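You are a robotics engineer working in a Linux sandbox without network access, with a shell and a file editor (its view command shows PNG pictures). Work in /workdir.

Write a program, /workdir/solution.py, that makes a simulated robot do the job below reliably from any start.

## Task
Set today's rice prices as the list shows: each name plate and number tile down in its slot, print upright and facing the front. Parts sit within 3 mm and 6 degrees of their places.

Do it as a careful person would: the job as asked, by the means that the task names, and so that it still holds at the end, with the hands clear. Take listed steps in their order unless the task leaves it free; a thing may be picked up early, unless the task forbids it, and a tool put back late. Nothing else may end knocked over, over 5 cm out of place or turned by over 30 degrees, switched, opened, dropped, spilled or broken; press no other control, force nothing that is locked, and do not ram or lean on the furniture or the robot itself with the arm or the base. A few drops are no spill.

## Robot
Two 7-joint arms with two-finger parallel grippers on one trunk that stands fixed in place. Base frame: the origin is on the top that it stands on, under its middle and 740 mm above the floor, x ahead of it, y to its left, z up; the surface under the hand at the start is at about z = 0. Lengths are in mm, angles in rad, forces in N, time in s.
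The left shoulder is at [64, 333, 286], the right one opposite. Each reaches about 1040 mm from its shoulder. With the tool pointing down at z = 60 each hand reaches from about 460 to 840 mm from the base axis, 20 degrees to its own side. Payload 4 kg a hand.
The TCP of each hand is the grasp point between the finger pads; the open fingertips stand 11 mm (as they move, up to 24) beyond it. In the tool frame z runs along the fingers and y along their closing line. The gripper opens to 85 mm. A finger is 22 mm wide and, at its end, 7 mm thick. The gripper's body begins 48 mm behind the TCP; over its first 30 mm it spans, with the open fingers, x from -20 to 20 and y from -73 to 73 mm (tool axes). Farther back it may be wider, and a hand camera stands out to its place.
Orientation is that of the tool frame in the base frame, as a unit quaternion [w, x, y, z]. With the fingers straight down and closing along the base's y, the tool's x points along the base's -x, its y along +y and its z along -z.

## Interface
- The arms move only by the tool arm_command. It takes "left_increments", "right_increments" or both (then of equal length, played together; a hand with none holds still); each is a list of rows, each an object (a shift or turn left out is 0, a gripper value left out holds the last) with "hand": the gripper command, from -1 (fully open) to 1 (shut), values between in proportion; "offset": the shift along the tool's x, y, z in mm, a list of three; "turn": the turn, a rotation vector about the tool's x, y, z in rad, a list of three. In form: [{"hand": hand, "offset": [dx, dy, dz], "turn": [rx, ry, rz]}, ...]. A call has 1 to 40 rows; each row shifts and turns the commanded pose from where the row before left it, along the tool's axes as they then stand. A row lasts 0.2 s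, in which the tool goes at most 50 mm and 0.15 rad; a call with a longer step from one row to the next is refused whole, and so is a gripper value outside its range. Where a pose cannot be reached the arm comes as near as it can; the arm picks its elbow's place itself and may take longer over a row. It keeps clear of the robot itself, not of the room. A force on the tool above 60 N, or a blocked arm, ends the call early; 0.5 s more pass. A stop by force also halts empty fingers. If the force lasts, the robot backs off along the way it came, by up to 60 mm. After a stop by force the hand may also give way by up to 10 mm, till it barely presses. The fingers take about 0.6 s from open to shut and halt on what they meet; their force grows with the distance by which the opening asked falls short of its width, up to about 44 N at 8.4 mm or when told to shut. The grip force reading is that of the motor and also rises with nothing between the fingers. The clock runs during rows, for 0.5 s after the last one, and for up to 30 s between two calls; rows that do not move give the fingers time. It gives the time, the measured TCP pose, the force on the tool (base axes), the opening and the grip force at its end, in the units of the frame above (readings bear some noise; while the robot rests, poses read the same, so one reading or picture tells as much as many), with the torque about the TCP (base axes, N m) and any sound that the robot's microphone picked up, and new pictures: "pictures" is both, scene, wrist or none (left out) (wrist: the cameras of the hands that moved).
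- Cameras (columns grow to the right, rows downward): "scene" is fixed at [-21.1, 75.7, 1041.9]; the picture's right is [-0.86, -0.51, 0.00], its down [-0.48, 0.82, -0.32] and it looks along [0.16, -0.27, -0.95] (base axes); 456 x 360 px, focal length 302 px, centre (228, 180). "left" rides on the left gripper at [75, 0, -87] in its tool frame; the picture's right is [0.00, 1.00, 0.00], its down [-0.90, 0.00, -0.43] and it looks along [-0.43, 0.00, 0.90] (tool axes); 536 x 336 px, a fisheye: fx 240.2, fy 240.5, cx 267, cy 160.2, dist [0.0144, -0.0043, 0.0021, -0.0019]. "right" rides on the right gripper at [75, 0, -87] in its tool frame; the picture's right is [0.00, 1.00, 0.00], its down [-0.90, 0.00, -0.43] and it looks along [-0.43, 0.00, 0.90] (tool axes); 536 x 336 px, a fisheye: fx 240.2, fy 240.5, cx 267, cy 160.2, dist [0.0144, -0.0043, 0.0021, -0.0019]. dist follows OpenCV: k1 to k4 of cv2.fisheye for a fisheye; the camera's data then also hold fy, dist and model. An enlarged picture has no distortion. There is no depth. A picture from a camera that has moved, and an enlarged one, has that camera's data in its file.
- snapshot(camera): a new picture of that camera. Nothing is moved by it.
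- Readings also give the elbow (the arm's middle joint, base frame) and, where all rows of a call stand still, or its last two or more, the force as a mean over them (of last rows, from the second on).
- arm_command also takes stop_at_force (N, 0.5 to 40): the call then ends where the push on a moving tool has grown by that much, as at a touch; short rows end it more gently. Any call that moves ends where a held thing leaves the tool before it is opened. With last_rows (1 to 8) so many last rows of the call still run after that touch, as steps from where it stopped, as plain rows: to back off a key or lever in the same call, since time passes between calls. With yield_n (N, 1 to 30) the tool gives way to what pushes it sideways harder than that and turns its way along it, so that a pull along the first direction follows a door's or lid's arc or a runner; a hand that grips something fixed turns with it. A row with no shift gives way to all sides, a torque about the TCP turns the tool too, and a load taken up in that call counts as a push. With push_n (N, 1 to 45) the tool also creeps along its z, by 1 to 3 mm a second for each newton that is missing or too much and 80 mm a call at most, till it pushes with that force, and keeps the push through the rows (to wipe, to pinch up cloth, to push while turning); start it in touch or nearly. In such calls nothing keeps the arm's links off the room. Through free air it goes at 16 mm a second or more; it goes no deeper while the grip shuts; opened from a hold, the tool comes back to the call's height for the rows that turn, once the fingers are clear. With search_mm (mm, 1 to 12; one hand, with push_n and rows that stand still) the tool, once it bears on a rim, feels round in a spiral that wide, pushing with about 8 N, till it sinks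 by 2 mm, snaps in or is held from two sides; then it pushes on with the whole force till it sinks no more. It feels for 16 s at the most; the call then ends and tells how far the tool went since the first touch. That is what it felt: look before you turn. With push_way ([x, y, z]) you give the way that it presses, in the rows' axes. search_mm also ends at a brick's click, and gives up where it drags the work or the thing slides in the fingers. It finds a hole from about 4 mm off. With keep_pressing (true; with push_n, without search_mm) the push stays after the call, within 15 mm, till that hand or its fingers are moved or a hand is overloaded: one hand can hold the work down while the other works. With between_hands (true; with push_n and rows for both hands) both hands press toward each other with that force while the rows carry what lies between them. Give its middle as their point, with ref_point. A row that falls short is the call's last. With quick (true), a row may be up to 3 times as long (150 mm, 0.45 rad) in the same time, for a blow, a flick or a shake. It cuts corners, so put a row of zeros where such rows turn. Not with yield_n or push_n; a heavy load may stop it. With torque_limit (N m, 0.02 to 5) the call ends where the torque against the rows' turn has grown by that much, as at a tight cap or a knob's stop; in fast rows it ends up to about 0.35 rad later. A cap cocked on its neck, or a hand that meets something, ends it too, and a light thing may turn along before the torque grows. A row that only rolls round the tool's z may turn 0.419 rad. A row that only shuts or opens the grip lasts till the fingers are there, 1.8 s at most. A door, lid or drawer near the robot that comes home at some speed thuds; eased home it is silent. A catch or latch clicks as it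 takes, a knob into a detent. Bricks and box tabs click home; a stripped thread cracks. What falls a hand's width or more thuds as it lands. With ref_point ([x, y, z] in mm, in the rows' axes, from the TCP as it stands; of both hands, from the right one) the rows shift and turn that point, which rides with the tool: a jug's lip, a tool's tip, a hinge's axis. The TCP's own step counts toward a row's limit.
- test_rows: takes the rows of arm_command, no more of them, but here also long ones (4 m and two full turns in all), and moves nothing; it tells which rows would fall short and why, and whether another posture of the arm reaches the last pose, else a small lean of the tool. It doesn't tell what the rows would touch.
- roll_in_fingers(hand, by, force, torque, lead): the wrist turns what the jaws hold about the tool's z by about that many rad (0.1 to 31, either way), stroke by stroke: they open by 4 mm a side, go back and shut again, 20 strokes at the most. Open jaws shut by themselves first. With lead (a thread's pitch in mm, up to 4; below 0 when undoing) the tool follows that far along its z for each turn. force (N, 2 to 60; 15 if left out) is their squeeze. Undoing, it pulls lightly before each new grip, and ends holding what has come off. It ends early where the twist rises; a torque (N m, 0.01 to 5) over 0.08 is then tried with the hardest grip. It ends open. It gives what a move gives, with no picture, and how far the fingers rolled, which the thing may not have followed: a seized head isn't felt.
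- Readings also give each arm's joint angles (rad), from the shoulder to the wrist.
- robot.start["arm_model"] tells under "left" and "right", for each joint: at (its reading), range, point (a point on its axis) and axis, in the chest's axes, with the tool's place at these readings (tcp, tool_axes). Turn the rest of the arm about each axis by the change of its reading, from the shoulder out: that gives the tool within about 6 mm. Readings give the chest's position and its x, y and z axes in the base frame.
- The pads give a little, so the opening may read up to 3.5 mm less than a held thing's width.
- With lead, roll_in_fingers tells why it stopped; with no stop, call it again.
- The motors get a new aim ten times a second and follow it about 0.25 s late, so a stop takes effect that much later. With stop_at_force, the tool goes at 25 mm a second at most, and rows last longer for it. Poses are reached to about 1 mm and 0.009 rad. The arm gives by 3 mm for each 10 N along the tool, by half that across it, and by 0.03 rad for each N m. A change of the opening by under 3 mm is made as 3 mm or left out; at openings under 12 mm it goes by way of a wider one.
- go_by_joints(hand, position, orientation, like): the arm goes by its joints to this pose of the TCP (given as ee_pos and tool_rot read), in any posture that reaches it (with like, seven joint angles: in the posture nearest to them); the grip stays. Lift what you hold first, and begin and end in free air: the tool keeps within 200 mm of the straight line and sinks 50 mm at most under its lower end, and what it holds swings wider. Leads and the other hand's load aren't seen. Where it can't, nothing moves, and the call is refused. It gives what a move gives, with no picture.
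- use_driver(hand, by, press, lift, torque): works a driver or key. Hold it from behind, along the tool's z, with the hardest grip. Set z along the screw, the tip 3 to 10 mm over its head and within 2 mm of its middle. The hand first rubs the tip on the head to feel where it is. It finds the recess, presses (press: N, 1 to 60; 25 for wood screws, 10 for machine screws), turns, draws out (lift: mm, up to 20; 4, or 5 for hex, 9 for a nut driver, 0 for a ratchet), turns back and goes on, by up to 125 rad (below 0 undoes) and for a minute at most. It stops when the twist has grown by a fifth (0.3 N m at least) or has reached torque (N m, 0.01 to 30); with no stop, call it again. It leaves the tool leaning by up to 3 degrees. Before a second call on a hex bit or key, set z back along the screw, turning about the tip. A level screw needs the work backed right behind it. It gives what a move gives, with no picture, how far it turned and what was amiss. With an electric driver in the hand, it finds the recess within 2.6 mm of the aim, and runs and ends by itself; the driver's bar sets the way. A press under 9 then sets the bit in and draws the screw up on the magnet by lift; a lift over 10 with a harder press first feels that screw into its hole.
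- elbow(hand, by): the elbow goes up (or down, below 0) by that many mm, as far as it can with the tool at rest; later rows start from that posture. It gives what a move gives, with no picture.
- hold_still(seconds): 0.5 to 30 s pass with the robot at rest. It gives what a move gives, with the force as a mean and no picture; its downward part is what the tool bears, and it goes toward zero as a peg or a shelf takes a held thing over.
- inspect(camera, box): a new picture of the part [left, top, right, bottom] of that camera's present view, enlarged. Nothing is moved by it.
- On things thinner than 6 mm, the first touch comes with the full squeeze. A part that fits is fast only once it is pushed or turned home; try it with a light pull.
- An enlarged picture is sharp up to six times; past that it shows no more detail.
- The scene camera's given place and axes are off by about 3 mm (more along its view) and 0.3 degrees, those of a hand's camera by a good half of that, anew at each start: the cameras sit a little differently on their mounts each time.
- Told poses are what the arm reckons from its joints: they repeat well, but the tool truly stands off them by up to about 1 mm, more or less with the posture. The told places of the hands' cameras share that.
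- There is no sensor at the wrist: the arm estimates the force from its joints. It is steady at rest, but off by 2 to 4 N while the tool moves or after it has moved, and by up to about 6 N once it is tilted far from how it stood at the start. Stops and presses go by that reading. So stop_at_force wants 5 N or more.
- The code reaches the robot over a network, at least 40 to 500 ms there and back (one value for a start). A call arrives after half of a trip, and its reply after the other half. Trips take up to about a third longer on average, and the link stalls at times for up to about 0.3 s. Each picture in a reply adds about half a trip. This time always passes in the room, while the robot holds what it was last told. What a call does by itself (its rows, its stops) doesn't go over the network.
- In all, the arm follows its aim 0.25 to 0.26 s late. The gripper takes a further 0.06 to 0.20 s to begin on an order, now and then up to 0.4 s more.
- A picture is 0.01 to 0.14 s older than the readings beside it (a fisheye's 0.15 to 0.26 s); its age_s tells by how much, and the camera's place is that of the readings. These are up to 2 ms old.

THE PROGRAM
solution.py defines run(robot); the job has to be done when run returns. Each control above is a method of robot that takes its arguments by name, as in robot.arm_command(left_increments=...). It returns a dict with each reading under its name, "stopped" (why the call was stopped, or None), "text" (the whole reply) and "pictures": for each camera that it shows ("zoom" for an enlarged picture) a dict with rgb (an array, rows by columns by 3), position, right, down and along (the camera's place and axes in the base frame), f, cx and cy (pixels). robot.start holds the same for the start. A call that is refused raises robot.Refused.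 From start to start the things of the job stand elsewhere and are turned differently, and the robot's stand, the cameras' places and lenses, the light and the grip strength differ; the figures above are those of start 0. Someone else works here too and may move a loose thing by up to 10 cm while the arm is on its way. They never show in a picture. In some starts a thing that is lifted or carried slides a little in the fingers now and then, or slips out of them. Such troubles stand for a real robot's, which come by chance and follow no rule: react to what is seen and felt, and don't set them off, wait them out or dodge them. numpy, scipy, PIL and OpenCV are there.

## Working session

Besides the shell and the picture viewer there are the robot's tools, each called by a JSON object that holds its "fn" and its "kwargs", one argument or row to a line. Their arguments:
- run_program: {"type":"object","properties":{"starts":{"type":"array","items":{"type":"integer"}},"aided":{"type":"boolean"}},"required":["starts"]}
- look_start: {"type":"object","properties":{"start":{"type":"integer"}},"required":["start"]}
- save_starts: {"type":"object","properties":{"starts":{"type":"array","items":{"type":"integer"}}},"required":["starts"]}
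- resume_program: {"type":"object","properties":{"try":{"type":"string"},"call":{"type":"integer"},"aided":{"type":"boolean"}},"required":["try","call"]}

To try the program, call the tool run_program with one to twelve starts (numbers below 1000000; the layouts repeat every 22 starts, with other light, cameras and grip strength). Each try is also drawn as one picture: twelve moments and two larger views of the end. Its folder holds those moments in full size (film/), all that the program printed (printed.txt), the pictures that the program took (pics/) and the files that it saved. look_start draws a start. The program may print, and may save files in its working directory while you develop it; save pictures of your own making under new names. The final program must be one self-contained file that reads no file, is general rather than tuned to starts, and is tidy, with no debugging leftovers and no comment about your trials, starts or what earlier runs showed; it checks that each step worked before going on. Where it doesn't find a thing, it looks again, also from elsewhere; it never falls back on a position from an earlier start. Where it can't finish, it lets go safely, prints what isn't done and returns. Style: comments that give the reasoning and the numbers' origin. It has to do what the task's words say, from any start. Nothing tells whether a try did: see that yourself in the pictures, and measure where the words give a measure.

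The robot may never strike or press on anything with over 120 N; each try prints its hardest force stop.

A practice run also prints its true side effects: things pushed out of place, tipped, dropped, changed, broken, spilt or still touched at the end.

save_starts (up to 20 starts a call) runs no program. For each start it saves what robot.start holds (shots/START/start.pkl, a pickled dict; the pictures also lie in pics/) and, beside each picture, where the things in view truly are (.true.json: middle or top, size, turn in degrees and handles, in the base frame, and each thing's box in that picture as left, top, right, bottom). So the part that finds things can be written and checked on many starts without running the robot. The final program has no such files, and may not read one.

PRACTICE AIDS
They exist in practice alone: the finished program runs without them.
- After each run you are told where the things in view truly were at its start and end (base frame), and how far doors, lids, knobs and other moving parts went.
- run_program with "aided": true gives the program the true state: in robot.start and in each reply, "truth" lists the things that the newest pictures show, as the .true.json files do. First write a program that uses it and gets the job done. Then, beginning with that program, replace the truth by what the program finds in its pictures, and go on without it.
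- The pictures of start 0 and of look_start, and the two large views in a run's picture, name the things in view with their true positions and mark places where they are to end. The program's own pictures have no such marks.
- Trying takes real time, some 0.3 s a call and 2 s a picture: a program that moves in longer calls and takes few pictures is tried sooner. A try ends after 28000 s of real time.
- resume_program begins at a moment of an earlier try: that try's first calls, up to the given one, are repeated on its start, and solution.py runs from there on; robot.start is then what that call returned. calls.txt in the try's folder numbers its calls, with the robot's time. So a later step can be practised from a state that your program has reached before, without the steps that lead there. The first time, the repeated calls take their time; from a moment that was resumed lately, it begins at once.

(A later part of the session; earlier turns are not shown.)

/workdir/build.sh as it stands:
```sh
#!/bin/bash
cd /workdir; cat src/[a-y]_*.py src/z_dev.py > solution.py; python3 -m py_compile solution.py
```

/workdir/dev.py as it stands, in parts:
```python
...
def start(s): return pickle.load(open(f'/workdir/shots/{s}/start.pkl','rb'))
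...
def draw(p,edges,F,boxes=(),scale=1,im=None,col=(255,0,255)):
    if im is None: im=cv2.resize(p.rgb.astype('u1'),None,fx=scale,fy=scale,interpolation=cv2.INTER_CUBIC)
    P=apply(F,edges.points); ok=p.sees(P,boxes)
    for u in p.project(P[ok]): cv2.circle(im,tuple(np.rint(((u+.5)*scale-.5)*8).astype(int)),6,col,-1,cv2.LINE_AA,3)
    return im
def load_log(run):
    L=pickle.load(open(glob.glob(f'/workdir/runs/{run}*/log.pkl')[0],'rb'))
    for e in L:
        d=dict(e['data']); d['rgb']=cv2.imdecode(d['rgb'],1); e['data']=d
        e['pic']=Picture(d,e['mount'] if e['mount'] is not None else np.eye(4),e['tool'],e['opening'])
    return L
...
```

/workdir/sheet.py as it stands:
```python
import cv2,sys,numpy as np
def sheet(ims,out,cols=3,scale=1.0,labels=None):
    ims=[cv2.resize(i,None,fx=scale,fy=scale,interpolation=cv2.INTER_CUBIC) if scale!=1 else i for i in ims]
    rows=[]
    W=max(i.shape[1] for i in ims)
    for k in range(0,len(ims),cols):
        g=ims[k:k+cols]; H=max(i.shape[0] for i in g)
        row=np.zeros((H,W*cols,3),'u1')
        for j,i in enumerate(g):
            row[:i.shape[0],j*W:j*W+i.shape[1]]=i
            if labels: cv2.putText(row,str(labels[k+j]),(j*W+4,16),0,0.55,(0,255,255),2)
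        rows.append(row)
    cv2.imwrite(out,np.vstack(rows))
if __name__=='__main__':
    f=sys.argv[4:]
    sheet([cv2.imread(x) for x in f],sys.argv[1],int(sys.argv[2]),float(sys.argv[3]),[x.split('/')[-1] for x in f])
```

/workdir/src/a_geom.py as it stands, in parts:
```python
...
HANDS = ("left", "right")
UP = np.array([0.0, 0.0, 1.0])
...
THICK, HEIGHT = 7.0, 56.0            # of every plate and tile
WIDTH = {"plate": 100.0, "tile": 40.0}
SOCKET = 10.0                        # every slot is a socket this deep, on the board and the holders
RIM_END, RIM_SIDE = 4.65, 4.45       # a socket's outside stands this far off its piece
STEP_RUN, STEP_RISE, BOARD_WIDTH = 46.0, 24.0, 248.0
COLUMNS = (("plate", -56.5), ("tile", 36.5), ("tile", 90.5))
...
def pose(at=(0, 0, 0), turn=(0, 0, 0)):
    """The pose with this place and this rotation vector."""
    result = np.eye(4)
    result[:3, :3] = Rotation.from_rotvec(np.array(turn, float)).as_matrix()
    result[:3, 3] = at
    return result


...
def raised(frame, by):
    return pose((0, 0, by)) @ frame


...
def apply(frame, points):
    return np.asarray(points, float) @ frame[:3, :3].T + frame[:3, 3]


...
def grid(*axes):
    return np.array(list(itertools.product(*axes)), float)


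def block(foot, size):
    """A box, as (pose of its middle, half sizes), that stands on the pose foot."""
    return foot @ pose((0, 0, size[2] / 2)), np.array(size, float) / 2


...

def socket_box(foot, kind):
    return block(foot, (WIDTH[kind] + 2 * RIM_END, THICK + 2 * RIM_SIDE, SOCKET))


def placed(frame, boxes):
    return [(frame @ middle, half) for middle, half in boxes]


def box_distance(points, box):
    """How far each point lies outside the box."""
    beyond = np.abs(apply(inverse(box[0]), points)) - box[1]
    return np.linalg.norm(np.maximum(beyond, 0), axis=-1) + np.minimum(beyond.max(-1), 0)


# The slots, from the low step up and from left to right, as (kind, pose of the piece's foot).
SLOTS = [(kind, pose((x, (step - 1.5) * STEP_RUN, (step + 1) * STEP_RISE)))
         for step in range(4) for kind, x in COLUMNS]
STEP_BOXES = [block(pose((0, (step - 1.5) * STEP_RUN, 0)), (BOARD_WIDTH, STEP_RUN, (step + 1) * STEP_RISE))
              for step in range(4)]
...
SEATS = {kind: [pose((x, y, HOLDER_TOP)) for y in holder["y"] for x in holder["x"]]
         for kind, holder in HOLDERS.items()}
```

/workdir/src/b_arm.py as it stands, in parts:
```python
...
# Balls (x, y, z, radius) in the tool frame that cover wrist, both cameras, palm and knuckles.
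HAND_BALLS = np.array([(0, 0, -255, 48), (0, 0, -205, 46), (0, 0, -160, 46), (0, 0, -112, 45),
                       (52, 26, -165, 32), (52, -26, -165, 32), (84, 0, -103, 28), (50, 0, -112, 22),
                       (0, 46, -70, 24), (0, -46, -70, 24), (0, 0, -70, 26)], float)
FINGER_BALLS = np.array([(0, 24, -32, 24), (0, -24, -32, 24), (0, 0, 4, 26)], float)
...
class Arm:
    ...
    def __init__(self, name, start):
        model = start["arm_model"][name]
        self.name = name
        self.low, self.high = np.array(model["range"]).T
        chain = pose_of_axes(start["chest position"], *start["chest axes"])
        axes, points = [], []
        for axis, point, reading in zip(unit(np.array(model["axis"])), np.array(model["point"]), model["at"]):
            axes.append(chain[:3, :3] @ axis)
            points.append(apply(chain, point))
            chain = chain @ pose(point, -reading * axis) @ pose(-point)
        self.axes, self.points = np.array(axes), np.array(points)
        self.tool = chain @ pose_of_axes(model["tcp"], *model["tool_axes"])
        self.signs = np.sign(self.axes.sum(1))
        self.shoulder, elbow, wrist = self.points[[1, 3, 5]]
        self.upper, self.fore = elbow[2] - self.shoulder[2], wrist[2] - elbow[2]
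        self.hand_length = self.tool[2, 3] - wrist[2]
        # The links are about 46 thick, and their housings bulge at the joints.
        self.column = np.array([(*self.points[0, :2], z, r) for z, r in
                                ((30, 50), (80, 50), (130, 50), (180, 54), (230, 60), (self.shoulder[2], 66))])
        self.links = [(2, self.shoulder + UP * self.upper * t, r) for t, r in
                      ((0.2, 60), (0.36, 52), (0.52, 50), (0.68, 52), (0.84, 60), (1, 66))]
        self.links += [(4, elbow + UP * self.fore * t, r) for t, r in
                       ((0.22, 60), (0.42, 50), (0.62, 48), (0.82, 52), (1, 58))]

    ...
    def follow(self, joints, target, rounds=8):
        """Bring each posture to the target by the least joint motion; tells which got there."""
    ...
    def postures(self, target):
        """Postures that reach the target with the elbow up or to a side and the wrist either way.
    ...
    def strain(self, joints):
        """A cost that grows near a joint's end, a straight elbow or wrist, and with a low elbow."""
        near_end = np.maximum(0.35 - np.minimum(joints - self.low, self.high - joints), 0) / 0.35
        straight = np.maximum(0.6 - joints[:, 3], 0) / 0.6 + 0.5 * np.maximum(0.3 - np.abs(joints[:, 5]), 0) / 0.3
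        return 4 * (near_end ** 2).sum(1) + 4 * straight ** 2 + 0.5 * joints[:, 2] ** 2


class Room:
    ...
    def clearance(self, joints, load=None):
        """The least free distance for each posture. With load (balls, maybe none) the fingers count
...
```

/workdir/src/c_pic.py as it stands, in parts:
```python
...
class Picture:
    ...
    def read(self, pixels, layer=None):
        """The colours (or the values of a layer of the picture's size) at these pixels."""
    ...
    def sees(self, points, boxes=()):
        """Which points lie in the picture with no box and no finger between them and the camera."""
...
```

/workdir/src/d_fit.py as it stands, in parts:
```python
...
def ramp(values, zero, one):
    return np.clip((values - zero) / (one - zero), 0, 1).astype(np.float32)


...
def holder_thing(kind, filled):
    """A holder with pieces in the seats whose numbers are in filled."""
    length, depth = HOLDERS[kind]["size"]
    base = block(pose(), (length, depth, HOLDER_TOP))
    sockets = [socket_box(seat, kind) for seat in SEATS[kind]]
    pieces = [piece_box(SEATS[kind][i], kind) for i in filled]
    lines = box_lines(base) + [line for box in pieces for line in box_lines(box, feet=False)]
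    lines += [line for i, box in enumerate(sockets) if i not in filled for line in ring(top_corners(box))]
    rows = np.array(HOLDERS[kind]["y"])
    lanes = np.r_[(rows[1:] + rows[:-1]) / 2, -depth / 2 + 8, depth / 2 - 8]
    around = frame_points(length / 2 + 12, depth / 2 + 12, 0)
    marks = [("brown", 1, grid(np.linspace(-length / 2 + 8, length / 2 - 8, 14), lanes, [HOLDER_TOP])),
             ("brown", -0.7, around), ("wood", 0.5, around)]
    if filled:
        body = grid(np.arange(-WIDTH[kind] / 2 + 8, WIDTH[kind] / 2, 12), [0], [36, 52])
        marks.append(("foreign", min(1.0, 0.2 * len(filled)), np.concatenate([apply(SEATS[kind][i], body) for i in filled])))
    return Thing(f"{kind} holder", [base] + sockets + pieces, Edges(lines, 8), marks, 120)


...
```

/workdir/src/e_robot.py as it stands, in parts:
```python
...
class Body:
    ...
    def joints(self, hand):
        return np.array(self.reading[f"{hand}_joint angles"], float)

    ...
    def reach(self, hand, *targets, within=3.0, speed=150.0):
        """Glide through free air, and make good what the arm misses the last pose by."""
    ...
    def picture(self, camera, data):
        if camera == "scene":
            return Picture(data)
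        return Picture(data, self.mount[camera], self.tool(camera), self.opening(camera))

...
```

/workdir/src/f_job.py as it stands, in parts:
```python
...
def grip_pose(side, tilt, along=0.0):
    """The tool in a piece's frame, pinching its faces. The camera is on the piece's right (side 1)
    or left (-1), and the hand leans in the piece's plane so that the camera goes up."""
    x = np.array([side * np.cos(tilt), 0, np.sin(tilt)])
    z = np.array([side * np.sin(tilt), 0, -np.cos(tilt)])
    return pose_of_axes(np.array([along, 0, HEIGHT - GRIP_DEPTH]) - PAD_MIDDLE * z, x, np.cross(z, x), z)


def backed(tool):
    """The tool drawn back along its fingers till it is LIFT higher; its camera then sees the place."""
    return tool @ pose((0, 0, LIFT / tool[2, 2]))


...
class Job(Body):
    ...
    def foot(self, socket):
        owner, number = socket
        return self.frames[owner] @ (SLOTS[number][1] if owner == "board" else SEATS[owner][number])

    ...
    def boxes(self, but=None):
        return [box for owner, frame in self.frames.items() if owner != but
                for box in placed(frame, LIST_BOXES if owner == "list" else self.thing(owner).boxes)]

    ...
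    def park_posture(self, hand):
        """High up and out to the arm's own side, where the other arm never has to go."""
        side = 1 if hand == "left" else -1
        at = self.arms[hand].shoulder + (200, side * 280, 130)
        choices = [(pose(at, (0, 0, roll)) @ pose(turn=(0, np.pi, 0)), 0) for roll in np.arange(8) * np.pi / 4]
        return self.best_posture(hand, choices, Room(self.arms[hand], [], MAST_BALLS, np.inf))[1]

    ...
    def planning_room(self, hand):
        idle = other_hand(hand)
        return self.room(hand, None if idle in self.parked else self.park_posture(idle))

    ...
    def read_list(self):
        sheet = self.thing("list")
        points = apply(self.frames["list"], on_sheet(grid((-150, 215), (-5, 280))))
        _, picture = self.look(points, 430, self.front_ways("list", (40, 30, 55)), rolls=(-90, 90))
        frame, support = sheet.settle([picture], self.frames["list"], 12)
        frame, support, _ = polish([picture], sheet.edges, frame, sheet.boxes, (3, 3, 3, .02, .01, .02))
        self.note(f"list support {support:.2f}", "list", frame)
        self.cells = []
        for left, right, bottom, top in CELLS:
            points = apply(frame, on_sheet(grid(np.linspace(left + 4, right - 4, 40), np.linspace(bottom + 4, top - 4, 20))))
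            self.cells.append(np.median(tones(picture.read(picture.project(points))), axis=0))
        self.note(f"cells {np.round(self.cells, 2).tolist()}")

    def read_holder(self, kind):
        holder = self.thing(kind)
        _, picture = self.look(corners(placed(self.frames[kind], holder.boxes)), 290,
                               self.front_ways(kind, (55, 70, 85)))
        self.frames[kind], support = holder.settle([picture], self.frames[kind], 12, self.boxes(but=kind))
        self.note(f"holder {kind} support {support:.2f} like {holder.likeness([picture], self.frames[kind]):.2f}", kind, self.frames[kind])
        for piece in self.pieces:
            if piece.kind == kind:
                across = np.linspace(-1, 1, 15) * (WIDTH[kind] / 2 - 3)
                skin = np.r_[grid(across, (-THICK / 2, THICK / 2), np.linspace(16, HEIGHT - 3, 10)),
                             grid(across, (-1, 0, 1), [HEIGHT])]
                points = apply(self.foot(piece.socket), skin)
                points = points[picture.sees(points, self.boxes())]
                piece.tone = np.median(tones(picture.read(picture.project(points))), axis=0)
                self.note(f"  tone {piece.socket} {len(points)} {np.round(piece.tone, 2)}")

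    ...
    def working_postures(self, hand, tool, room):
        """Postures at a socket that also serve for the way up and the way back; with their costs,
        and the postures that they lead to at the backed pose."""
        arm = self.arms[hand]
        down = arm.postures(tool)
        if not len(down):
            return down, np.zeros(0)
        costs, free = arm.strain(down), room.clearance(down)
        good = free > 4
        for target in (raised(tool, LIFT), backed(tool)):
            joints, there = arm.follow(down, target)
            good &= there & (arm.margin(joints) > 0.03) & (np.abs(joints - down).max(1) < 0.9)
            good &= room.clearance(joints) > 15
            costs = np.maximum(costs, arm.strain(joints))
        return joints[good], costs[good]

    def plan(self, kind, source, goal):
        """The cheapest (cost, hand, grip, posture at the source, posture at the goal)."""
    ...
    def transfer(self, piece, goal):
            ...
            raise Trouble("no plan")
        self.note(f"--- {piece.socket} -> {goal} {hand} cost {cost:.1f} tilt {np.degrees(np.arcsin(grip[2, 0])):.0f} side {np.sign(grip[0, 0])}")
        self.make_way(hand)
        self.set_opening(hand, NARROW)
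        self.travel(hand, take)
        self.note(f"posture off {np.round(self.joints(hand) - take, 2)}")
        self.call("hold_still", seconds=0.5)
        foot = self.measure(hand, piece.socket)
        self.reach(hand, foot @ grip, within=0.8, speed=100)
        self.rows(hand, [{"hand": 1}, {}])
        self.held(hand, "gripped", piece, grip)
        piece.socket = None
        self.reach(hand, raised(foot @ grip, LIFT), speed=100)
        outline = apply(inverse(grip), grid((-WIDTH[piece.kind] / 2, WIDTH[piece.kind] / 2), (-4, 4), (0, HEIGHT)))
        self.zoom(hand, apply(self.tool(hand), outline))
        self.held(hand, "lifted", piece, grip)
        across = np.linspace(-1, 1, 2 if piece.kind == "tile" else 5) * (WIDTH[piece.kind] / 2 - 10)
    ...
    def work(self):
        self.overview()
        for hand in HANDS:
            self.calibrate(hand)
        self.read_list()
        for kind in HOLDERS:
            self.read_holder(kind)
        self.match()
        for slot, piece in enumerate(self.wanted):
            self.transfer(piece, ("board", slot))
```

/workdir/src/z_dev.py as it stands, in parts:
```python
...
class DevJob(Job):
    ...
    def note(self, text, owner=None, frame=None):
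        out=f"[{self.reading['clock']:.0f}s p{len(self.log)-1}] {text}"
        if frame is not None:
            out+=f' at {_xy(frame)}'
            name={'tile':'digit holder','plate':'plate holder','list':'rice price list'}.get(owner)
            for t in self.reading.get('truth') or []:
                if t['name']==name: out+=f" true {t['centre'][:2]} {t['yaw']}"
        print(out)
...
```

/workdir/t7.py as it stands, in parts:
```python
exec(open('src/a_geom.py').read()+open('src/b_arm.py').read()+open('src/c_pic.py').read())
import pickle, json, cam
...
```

View /workdir/view/a.png

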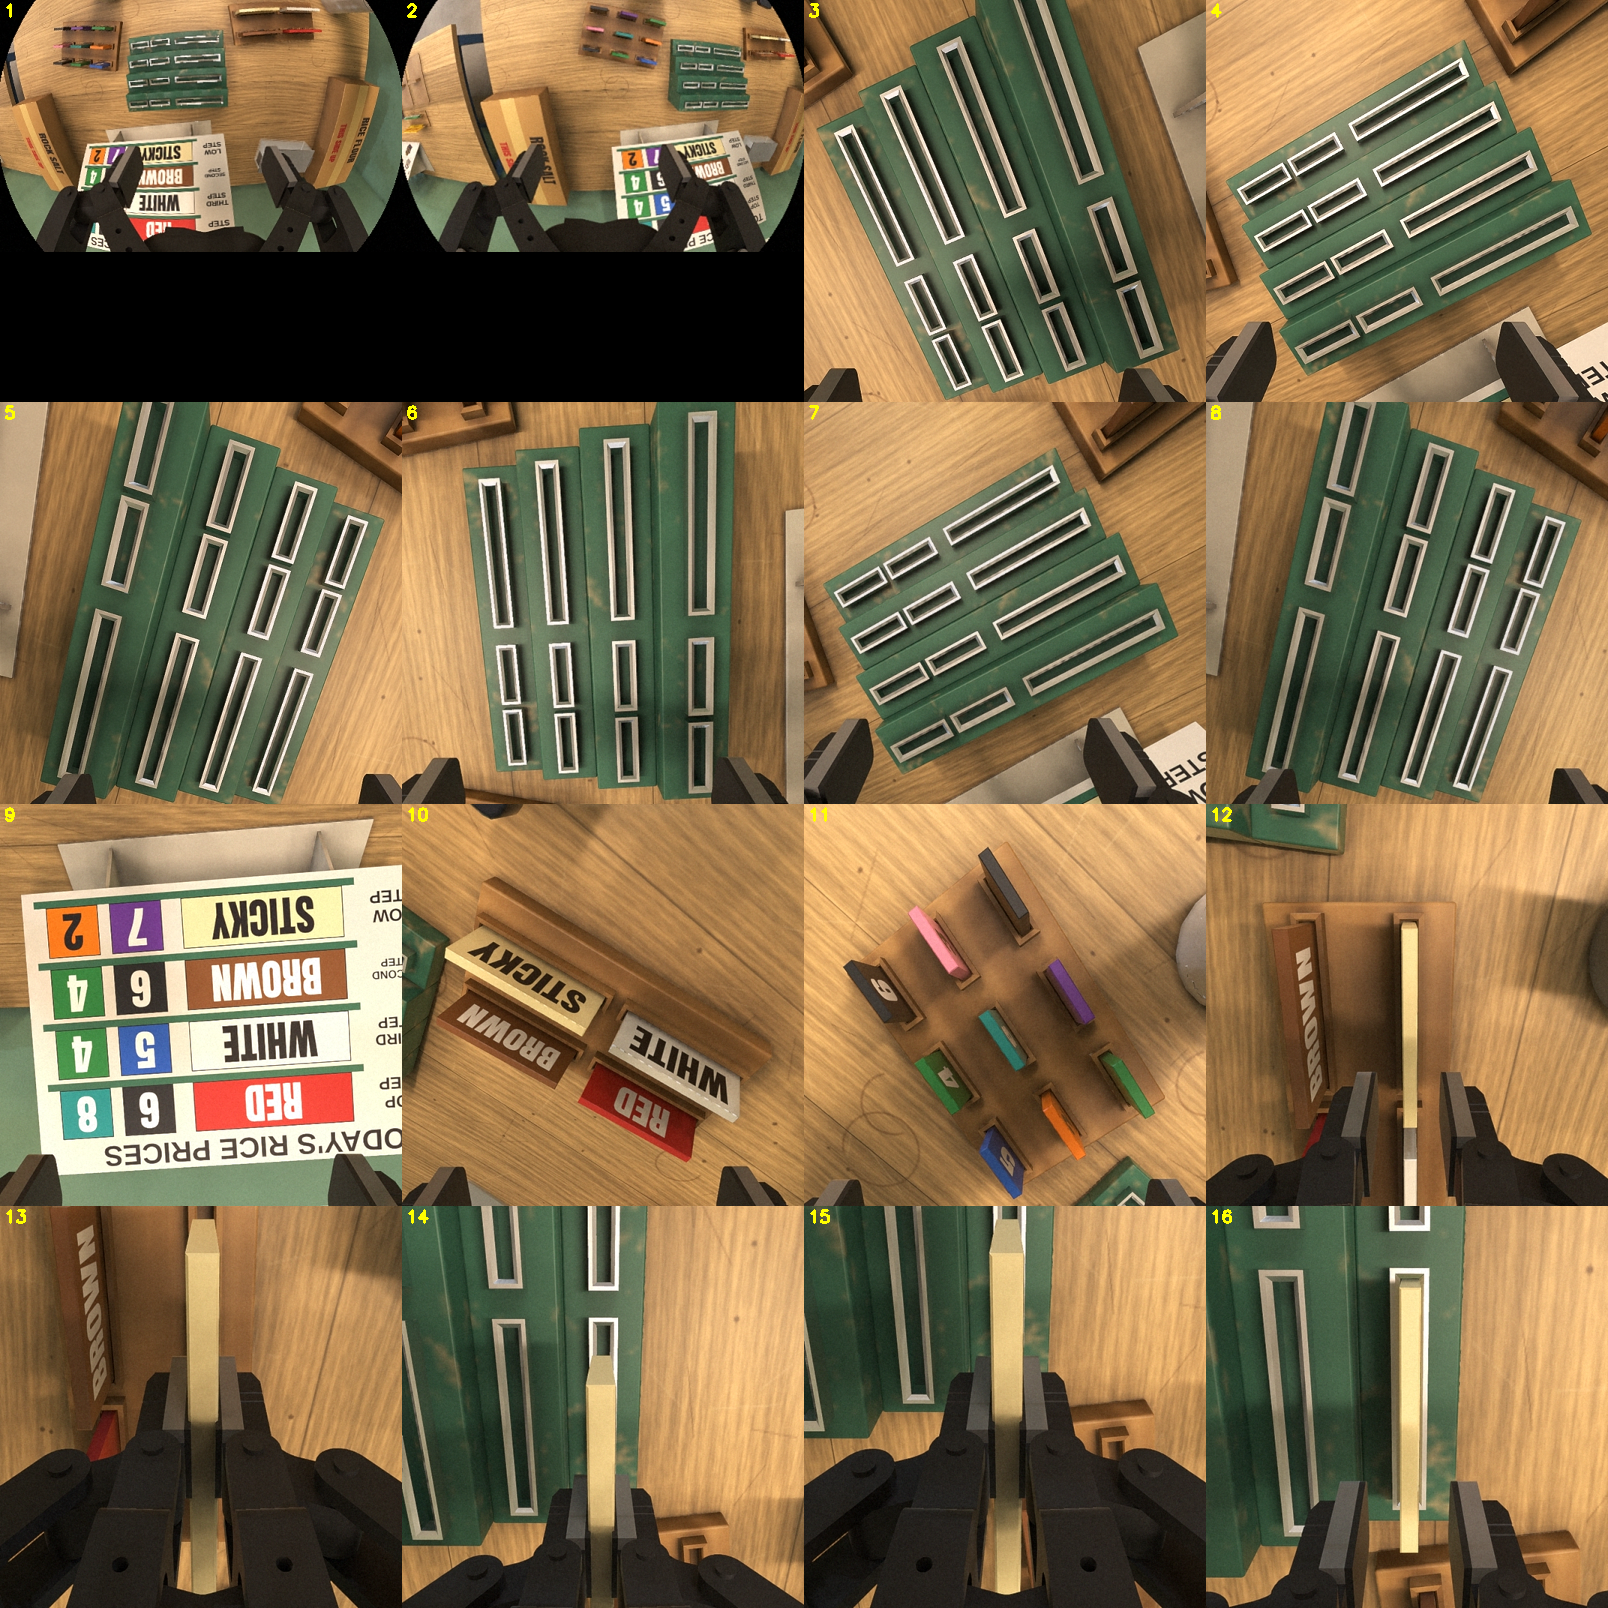

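```bash
cd /workdir; cat >> dev.py <<'E'
class FakeRobot:
    class Refused(Exception): pass
    def __init__(s,st): s.start=st
def job_at(s,e=None):
    j=Job(FakeRobot(start(s))); j.note=lambda *a,**k:None
    if e:
        j.frames=dict(e['frames']); j.reading.update(e['reading'])
        for p,so in zip(j.pieces,e['sockets']): p.socket=so
    return j
E
cat > t10.py <<'E'
from dev import *
L=load_log('005'); j=job_at(0,L[-1])
for h in HANDS: print(h,j.park_posture(h))
room=j.planning_room('left'); arm=j.arms['left']
for tilt in (10,20,30,40):
  for side in (1,):
    g=grip_pose(side,np.radians(tilt))
    for F in (j.foot(('tile',1)),j.foot(('board',1))):
        t=F@g; q=arm.postures(t)
        print(tilt,side,len(q),room.clearance(q).max(),[room.clearance(arm.follow(q,x)[0]).max().round() for x in (raised(t,80),backed(t))],len(j.working_postures('left',t,room)[0]))
E
python3 t10.py
```

```text
left [-0.69  0.08  0.31  1.43 -0.02  1.64 -0.58]
right [-0.69  0.08  0.31  1.43 -0.02  1.64 -1.36]
10 1 37 10.152416978504448 [np.float64(1.0), np.float64(-3.0)] 0
10 1 42 38.264409140796744 [np.float64(109.0), np.float64(109.0)] 31
20 1 42 6.080173150293334 [np.float64(-2.0), np.float64(-4.0)] 0
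20 1 45 33.081517259440126 [np.float64(106.0), np.float64(106.0)] 36
30 1 43 4.16143291185189 [np.float64(-2.0), np.float64(6.0)] 0
30 1 46 25.247981458909685 [np.float64(104.0), np.float64(102.0)] 36
40 1 46 4.6128561394167775 [np.float64(-0.0), np.float64(25.0)] 0
40 1 44 17.453412965303073 [np.float64(95.0), np.float64(95.0)] 35
```

```bash
cd /workdir; python3 - <<'E'
import re
def sub(f,a,b):
    s=open(f).read(); assert a in s,(f,a); open(f,'w').write(s.replace(a,b))
sub('src/b_arm.py','''(0, 0, -112, 45),
                       (52, 26, -165, 32), (52, -26, -165, 32), (84, 0, -103, 28), (50, 0, -112, 22),
                       (0, 46, -70, 24), (0, -46, -70, 24), (0, 0, -70, 26)], float)''','''(0, 0, -112, 44),
                       (52, 22, -165, 30), (52, -22, -165, 30), (84, 0, -103, 28), (50, 0, -112, 22),
                       (0, 48, -70, 19), (0, -48, -70, 19), (0, 0, -70, 26)], float)''')
sub('src/b_arm.py','''        self.column = np.array([(*self.points[0, :2], z, r) for z, r in
                                ((30, 50), (80, 50), (130, 50), (180, 54), (230, 60), (self.shoulder[2], 66))])
        self.links = [(2, self.shoulder + UP * self.upper * t, r) for t, r in
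                      ((0.2, 60), (0.36, 52), (0.52, 50), (0.68, 52), (0.84, 60), (1, 66))]''','''        self.column = np.array([(*self.points[0, :2], z, 47 + 13 * ramp(z, 160, 280)) for z in range(30, 290, 25)])
        self.links = [(2, self.shoulder + UP * self.upper * t, r) for t, r in
                      ((0.2, 56), (0.36, 50), (0.52, 48), (0.68, 52), (0.84, 60), (1, 66))]''')
sub('src/f_job.py','''        good = free > 4
''','''        good = np.ones(len(down), bool)
''')
sub('src/f_job.py','''            good &= room.clearance(joints) > 15
            costs = np.maximum(costs, arm.strain(joints))
        return joints[good], costs[good]''','''            free = np.minimum(free, room.clearance(joints))
            costs = np.maximum(costs, arm.strain(joints))
        good &= free > 4
        return joints[good], costs[good] + 12 / free[good]''')
sub('src/f_job.py','''                across = np.linspace(-1, 1, 15) * (WIDTH[kind] / 2 - 3)
                skin = np.r_[grid(across, (-THICK / 2, THICK / 2), np.linspace(16, HEIGHT - 3, 10)),
                             grid(across, (-1, 0, 1), [HEIGHT])]
                points = apply(self.foot(piece.socket), skin)
                points = points[picture.sees(points, self.boxes())]
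''','''                core = grid(np.linspace(-1, 1, 15) * (WIDTH[kind] / 2 - 3), [0], np.linspace(20, HEIGHT - 2, 10))
                points = apply(self.foot(piece.socket), core)
                points = points[picture.sees(points, [box for box in self.boxes() if box_distance(points[0], box) > 0])]
''')
sub('src/f_job.py','''np.round(self.cells, 2).tolist()''','''np.round(np.array(self.cells, float), 2).tolist()''')
sub('src/a_geom.py','''SLOTS = [(kind, pose((x, (step - 1.5) * STEP_RUN, (step + 1) * STEP_RISE)))''','''SLOTS = [(kind, pose((x, (step - 1.5) * STEP_RUN, LOW_STEP + step * STEP_RISE)))''')
sub('src/a_geom.py','''(BOARD_WIDTH, STEP_RUN, (step + 1) * STEP_RISE))''','''(BOARD_WIDTH, STEP_RUN, LOW_STEP + step * STEP_RISE))''')
sub('src/a_geom.py','''STEP_RUN, STEP_RISE, BOARD_WIDTH = 46.0, 24.0, 248.0''','''LOW_STEP, STEP_RISE, STEP_RUN, BOARD_WIDTH = 22.0, 24.0, 46.0, 248.0''')
sub('src/a_geom.py','''SOCKET = 10.0                        # every slot is a socket this deep, on the board and the holders''','''SOCKET, SEAT = 12.0, 10.0            # depth of the sockets on the board and on the holders''')
sub('src/a_geom.py','''def socket_box(foot, kind):
    return block(foot, (WIDTH[kind] + 2 * RIM_END, THICK + 2 * RIM_SIDE, SOCKET))''','''def socket_box(foot, kind, depth=SOCKET):
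    return block(foot, (WIDTH[kind] + 2 * RIM_END, THICK + 2 * RIM_SIDE, depth))''')
sub('src/d_fit.py','socket_box(seat, kind)','socket_box(seat, kind, SEAT)')
sub('src/f_job.py','''        self.reach(hand, foot @ grip, within=0.8, speed=100)''','''        self.reach(hand, foot @ grip, within=1.0, speed=100)''')
sub('src/f_job.py','''        for slot, piece in enumerate(self.wanted):
            self.transfer(piece, ("board", slot))''','''        for slot, piece in enumerate(self.wanted):
            if self.plan(piece.kind, self.foot(piece.socket), self.foot(("board", slot)))[1] is None:
                self.note(f"NO PLAN {slot}")
                continue
            self.transfer(piece, ("board", slot))''')
E
python3 t10.py; ./build.sh
cat > t11.py <<'E'
from dev import *
L=load_log('005'); ims=[]
for i,k in ((10,'plate'),(11,'tile')):
    e=L[i]; th=holder_thing(k,list(range(len(SEATS[k])))); F=L[12]['frames'][k]
    ims.append(draw(e['pic'],th.edges,F,placed(F,th.boxes),1.6)[...,::-1])
sheet(ims,'view/a.png',2)
E
python3 t11.py
```

```text
left [-0.69  0.08  0.31  1.43 -0.02  1.64 -0.58]
right [-0.69  0.08  0.31  1.43 -0.02  1.64 -1.36]
10 1 37 14.507143210271266 [np.float64(10.0), np.float64(6.0)] 25
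10 1 42 40.67758297387733 [np.float64(111.0), np.float64(111.0)] 31
20 1 42 12.140969486652509 [np.float64(7.0), np.float64(5.0)] 30
20 1 45 33.081517259440346 [np.float64(108.0), np.float64(109.0)] 34
30 1 43 10.173397800921975 [np.float64(5.0), np.float64(14.0)] 31
30 1 45 25.247981458909706 [np.float64(104.0), np.float64(104.0)] 37
40 1 46 10.636532067127007 [np.float64(5.0), np.float64(33.0)] 33
40 1 44 17.45341296530313 [np.float64(97.0), np.float64(97.0)] 35
```

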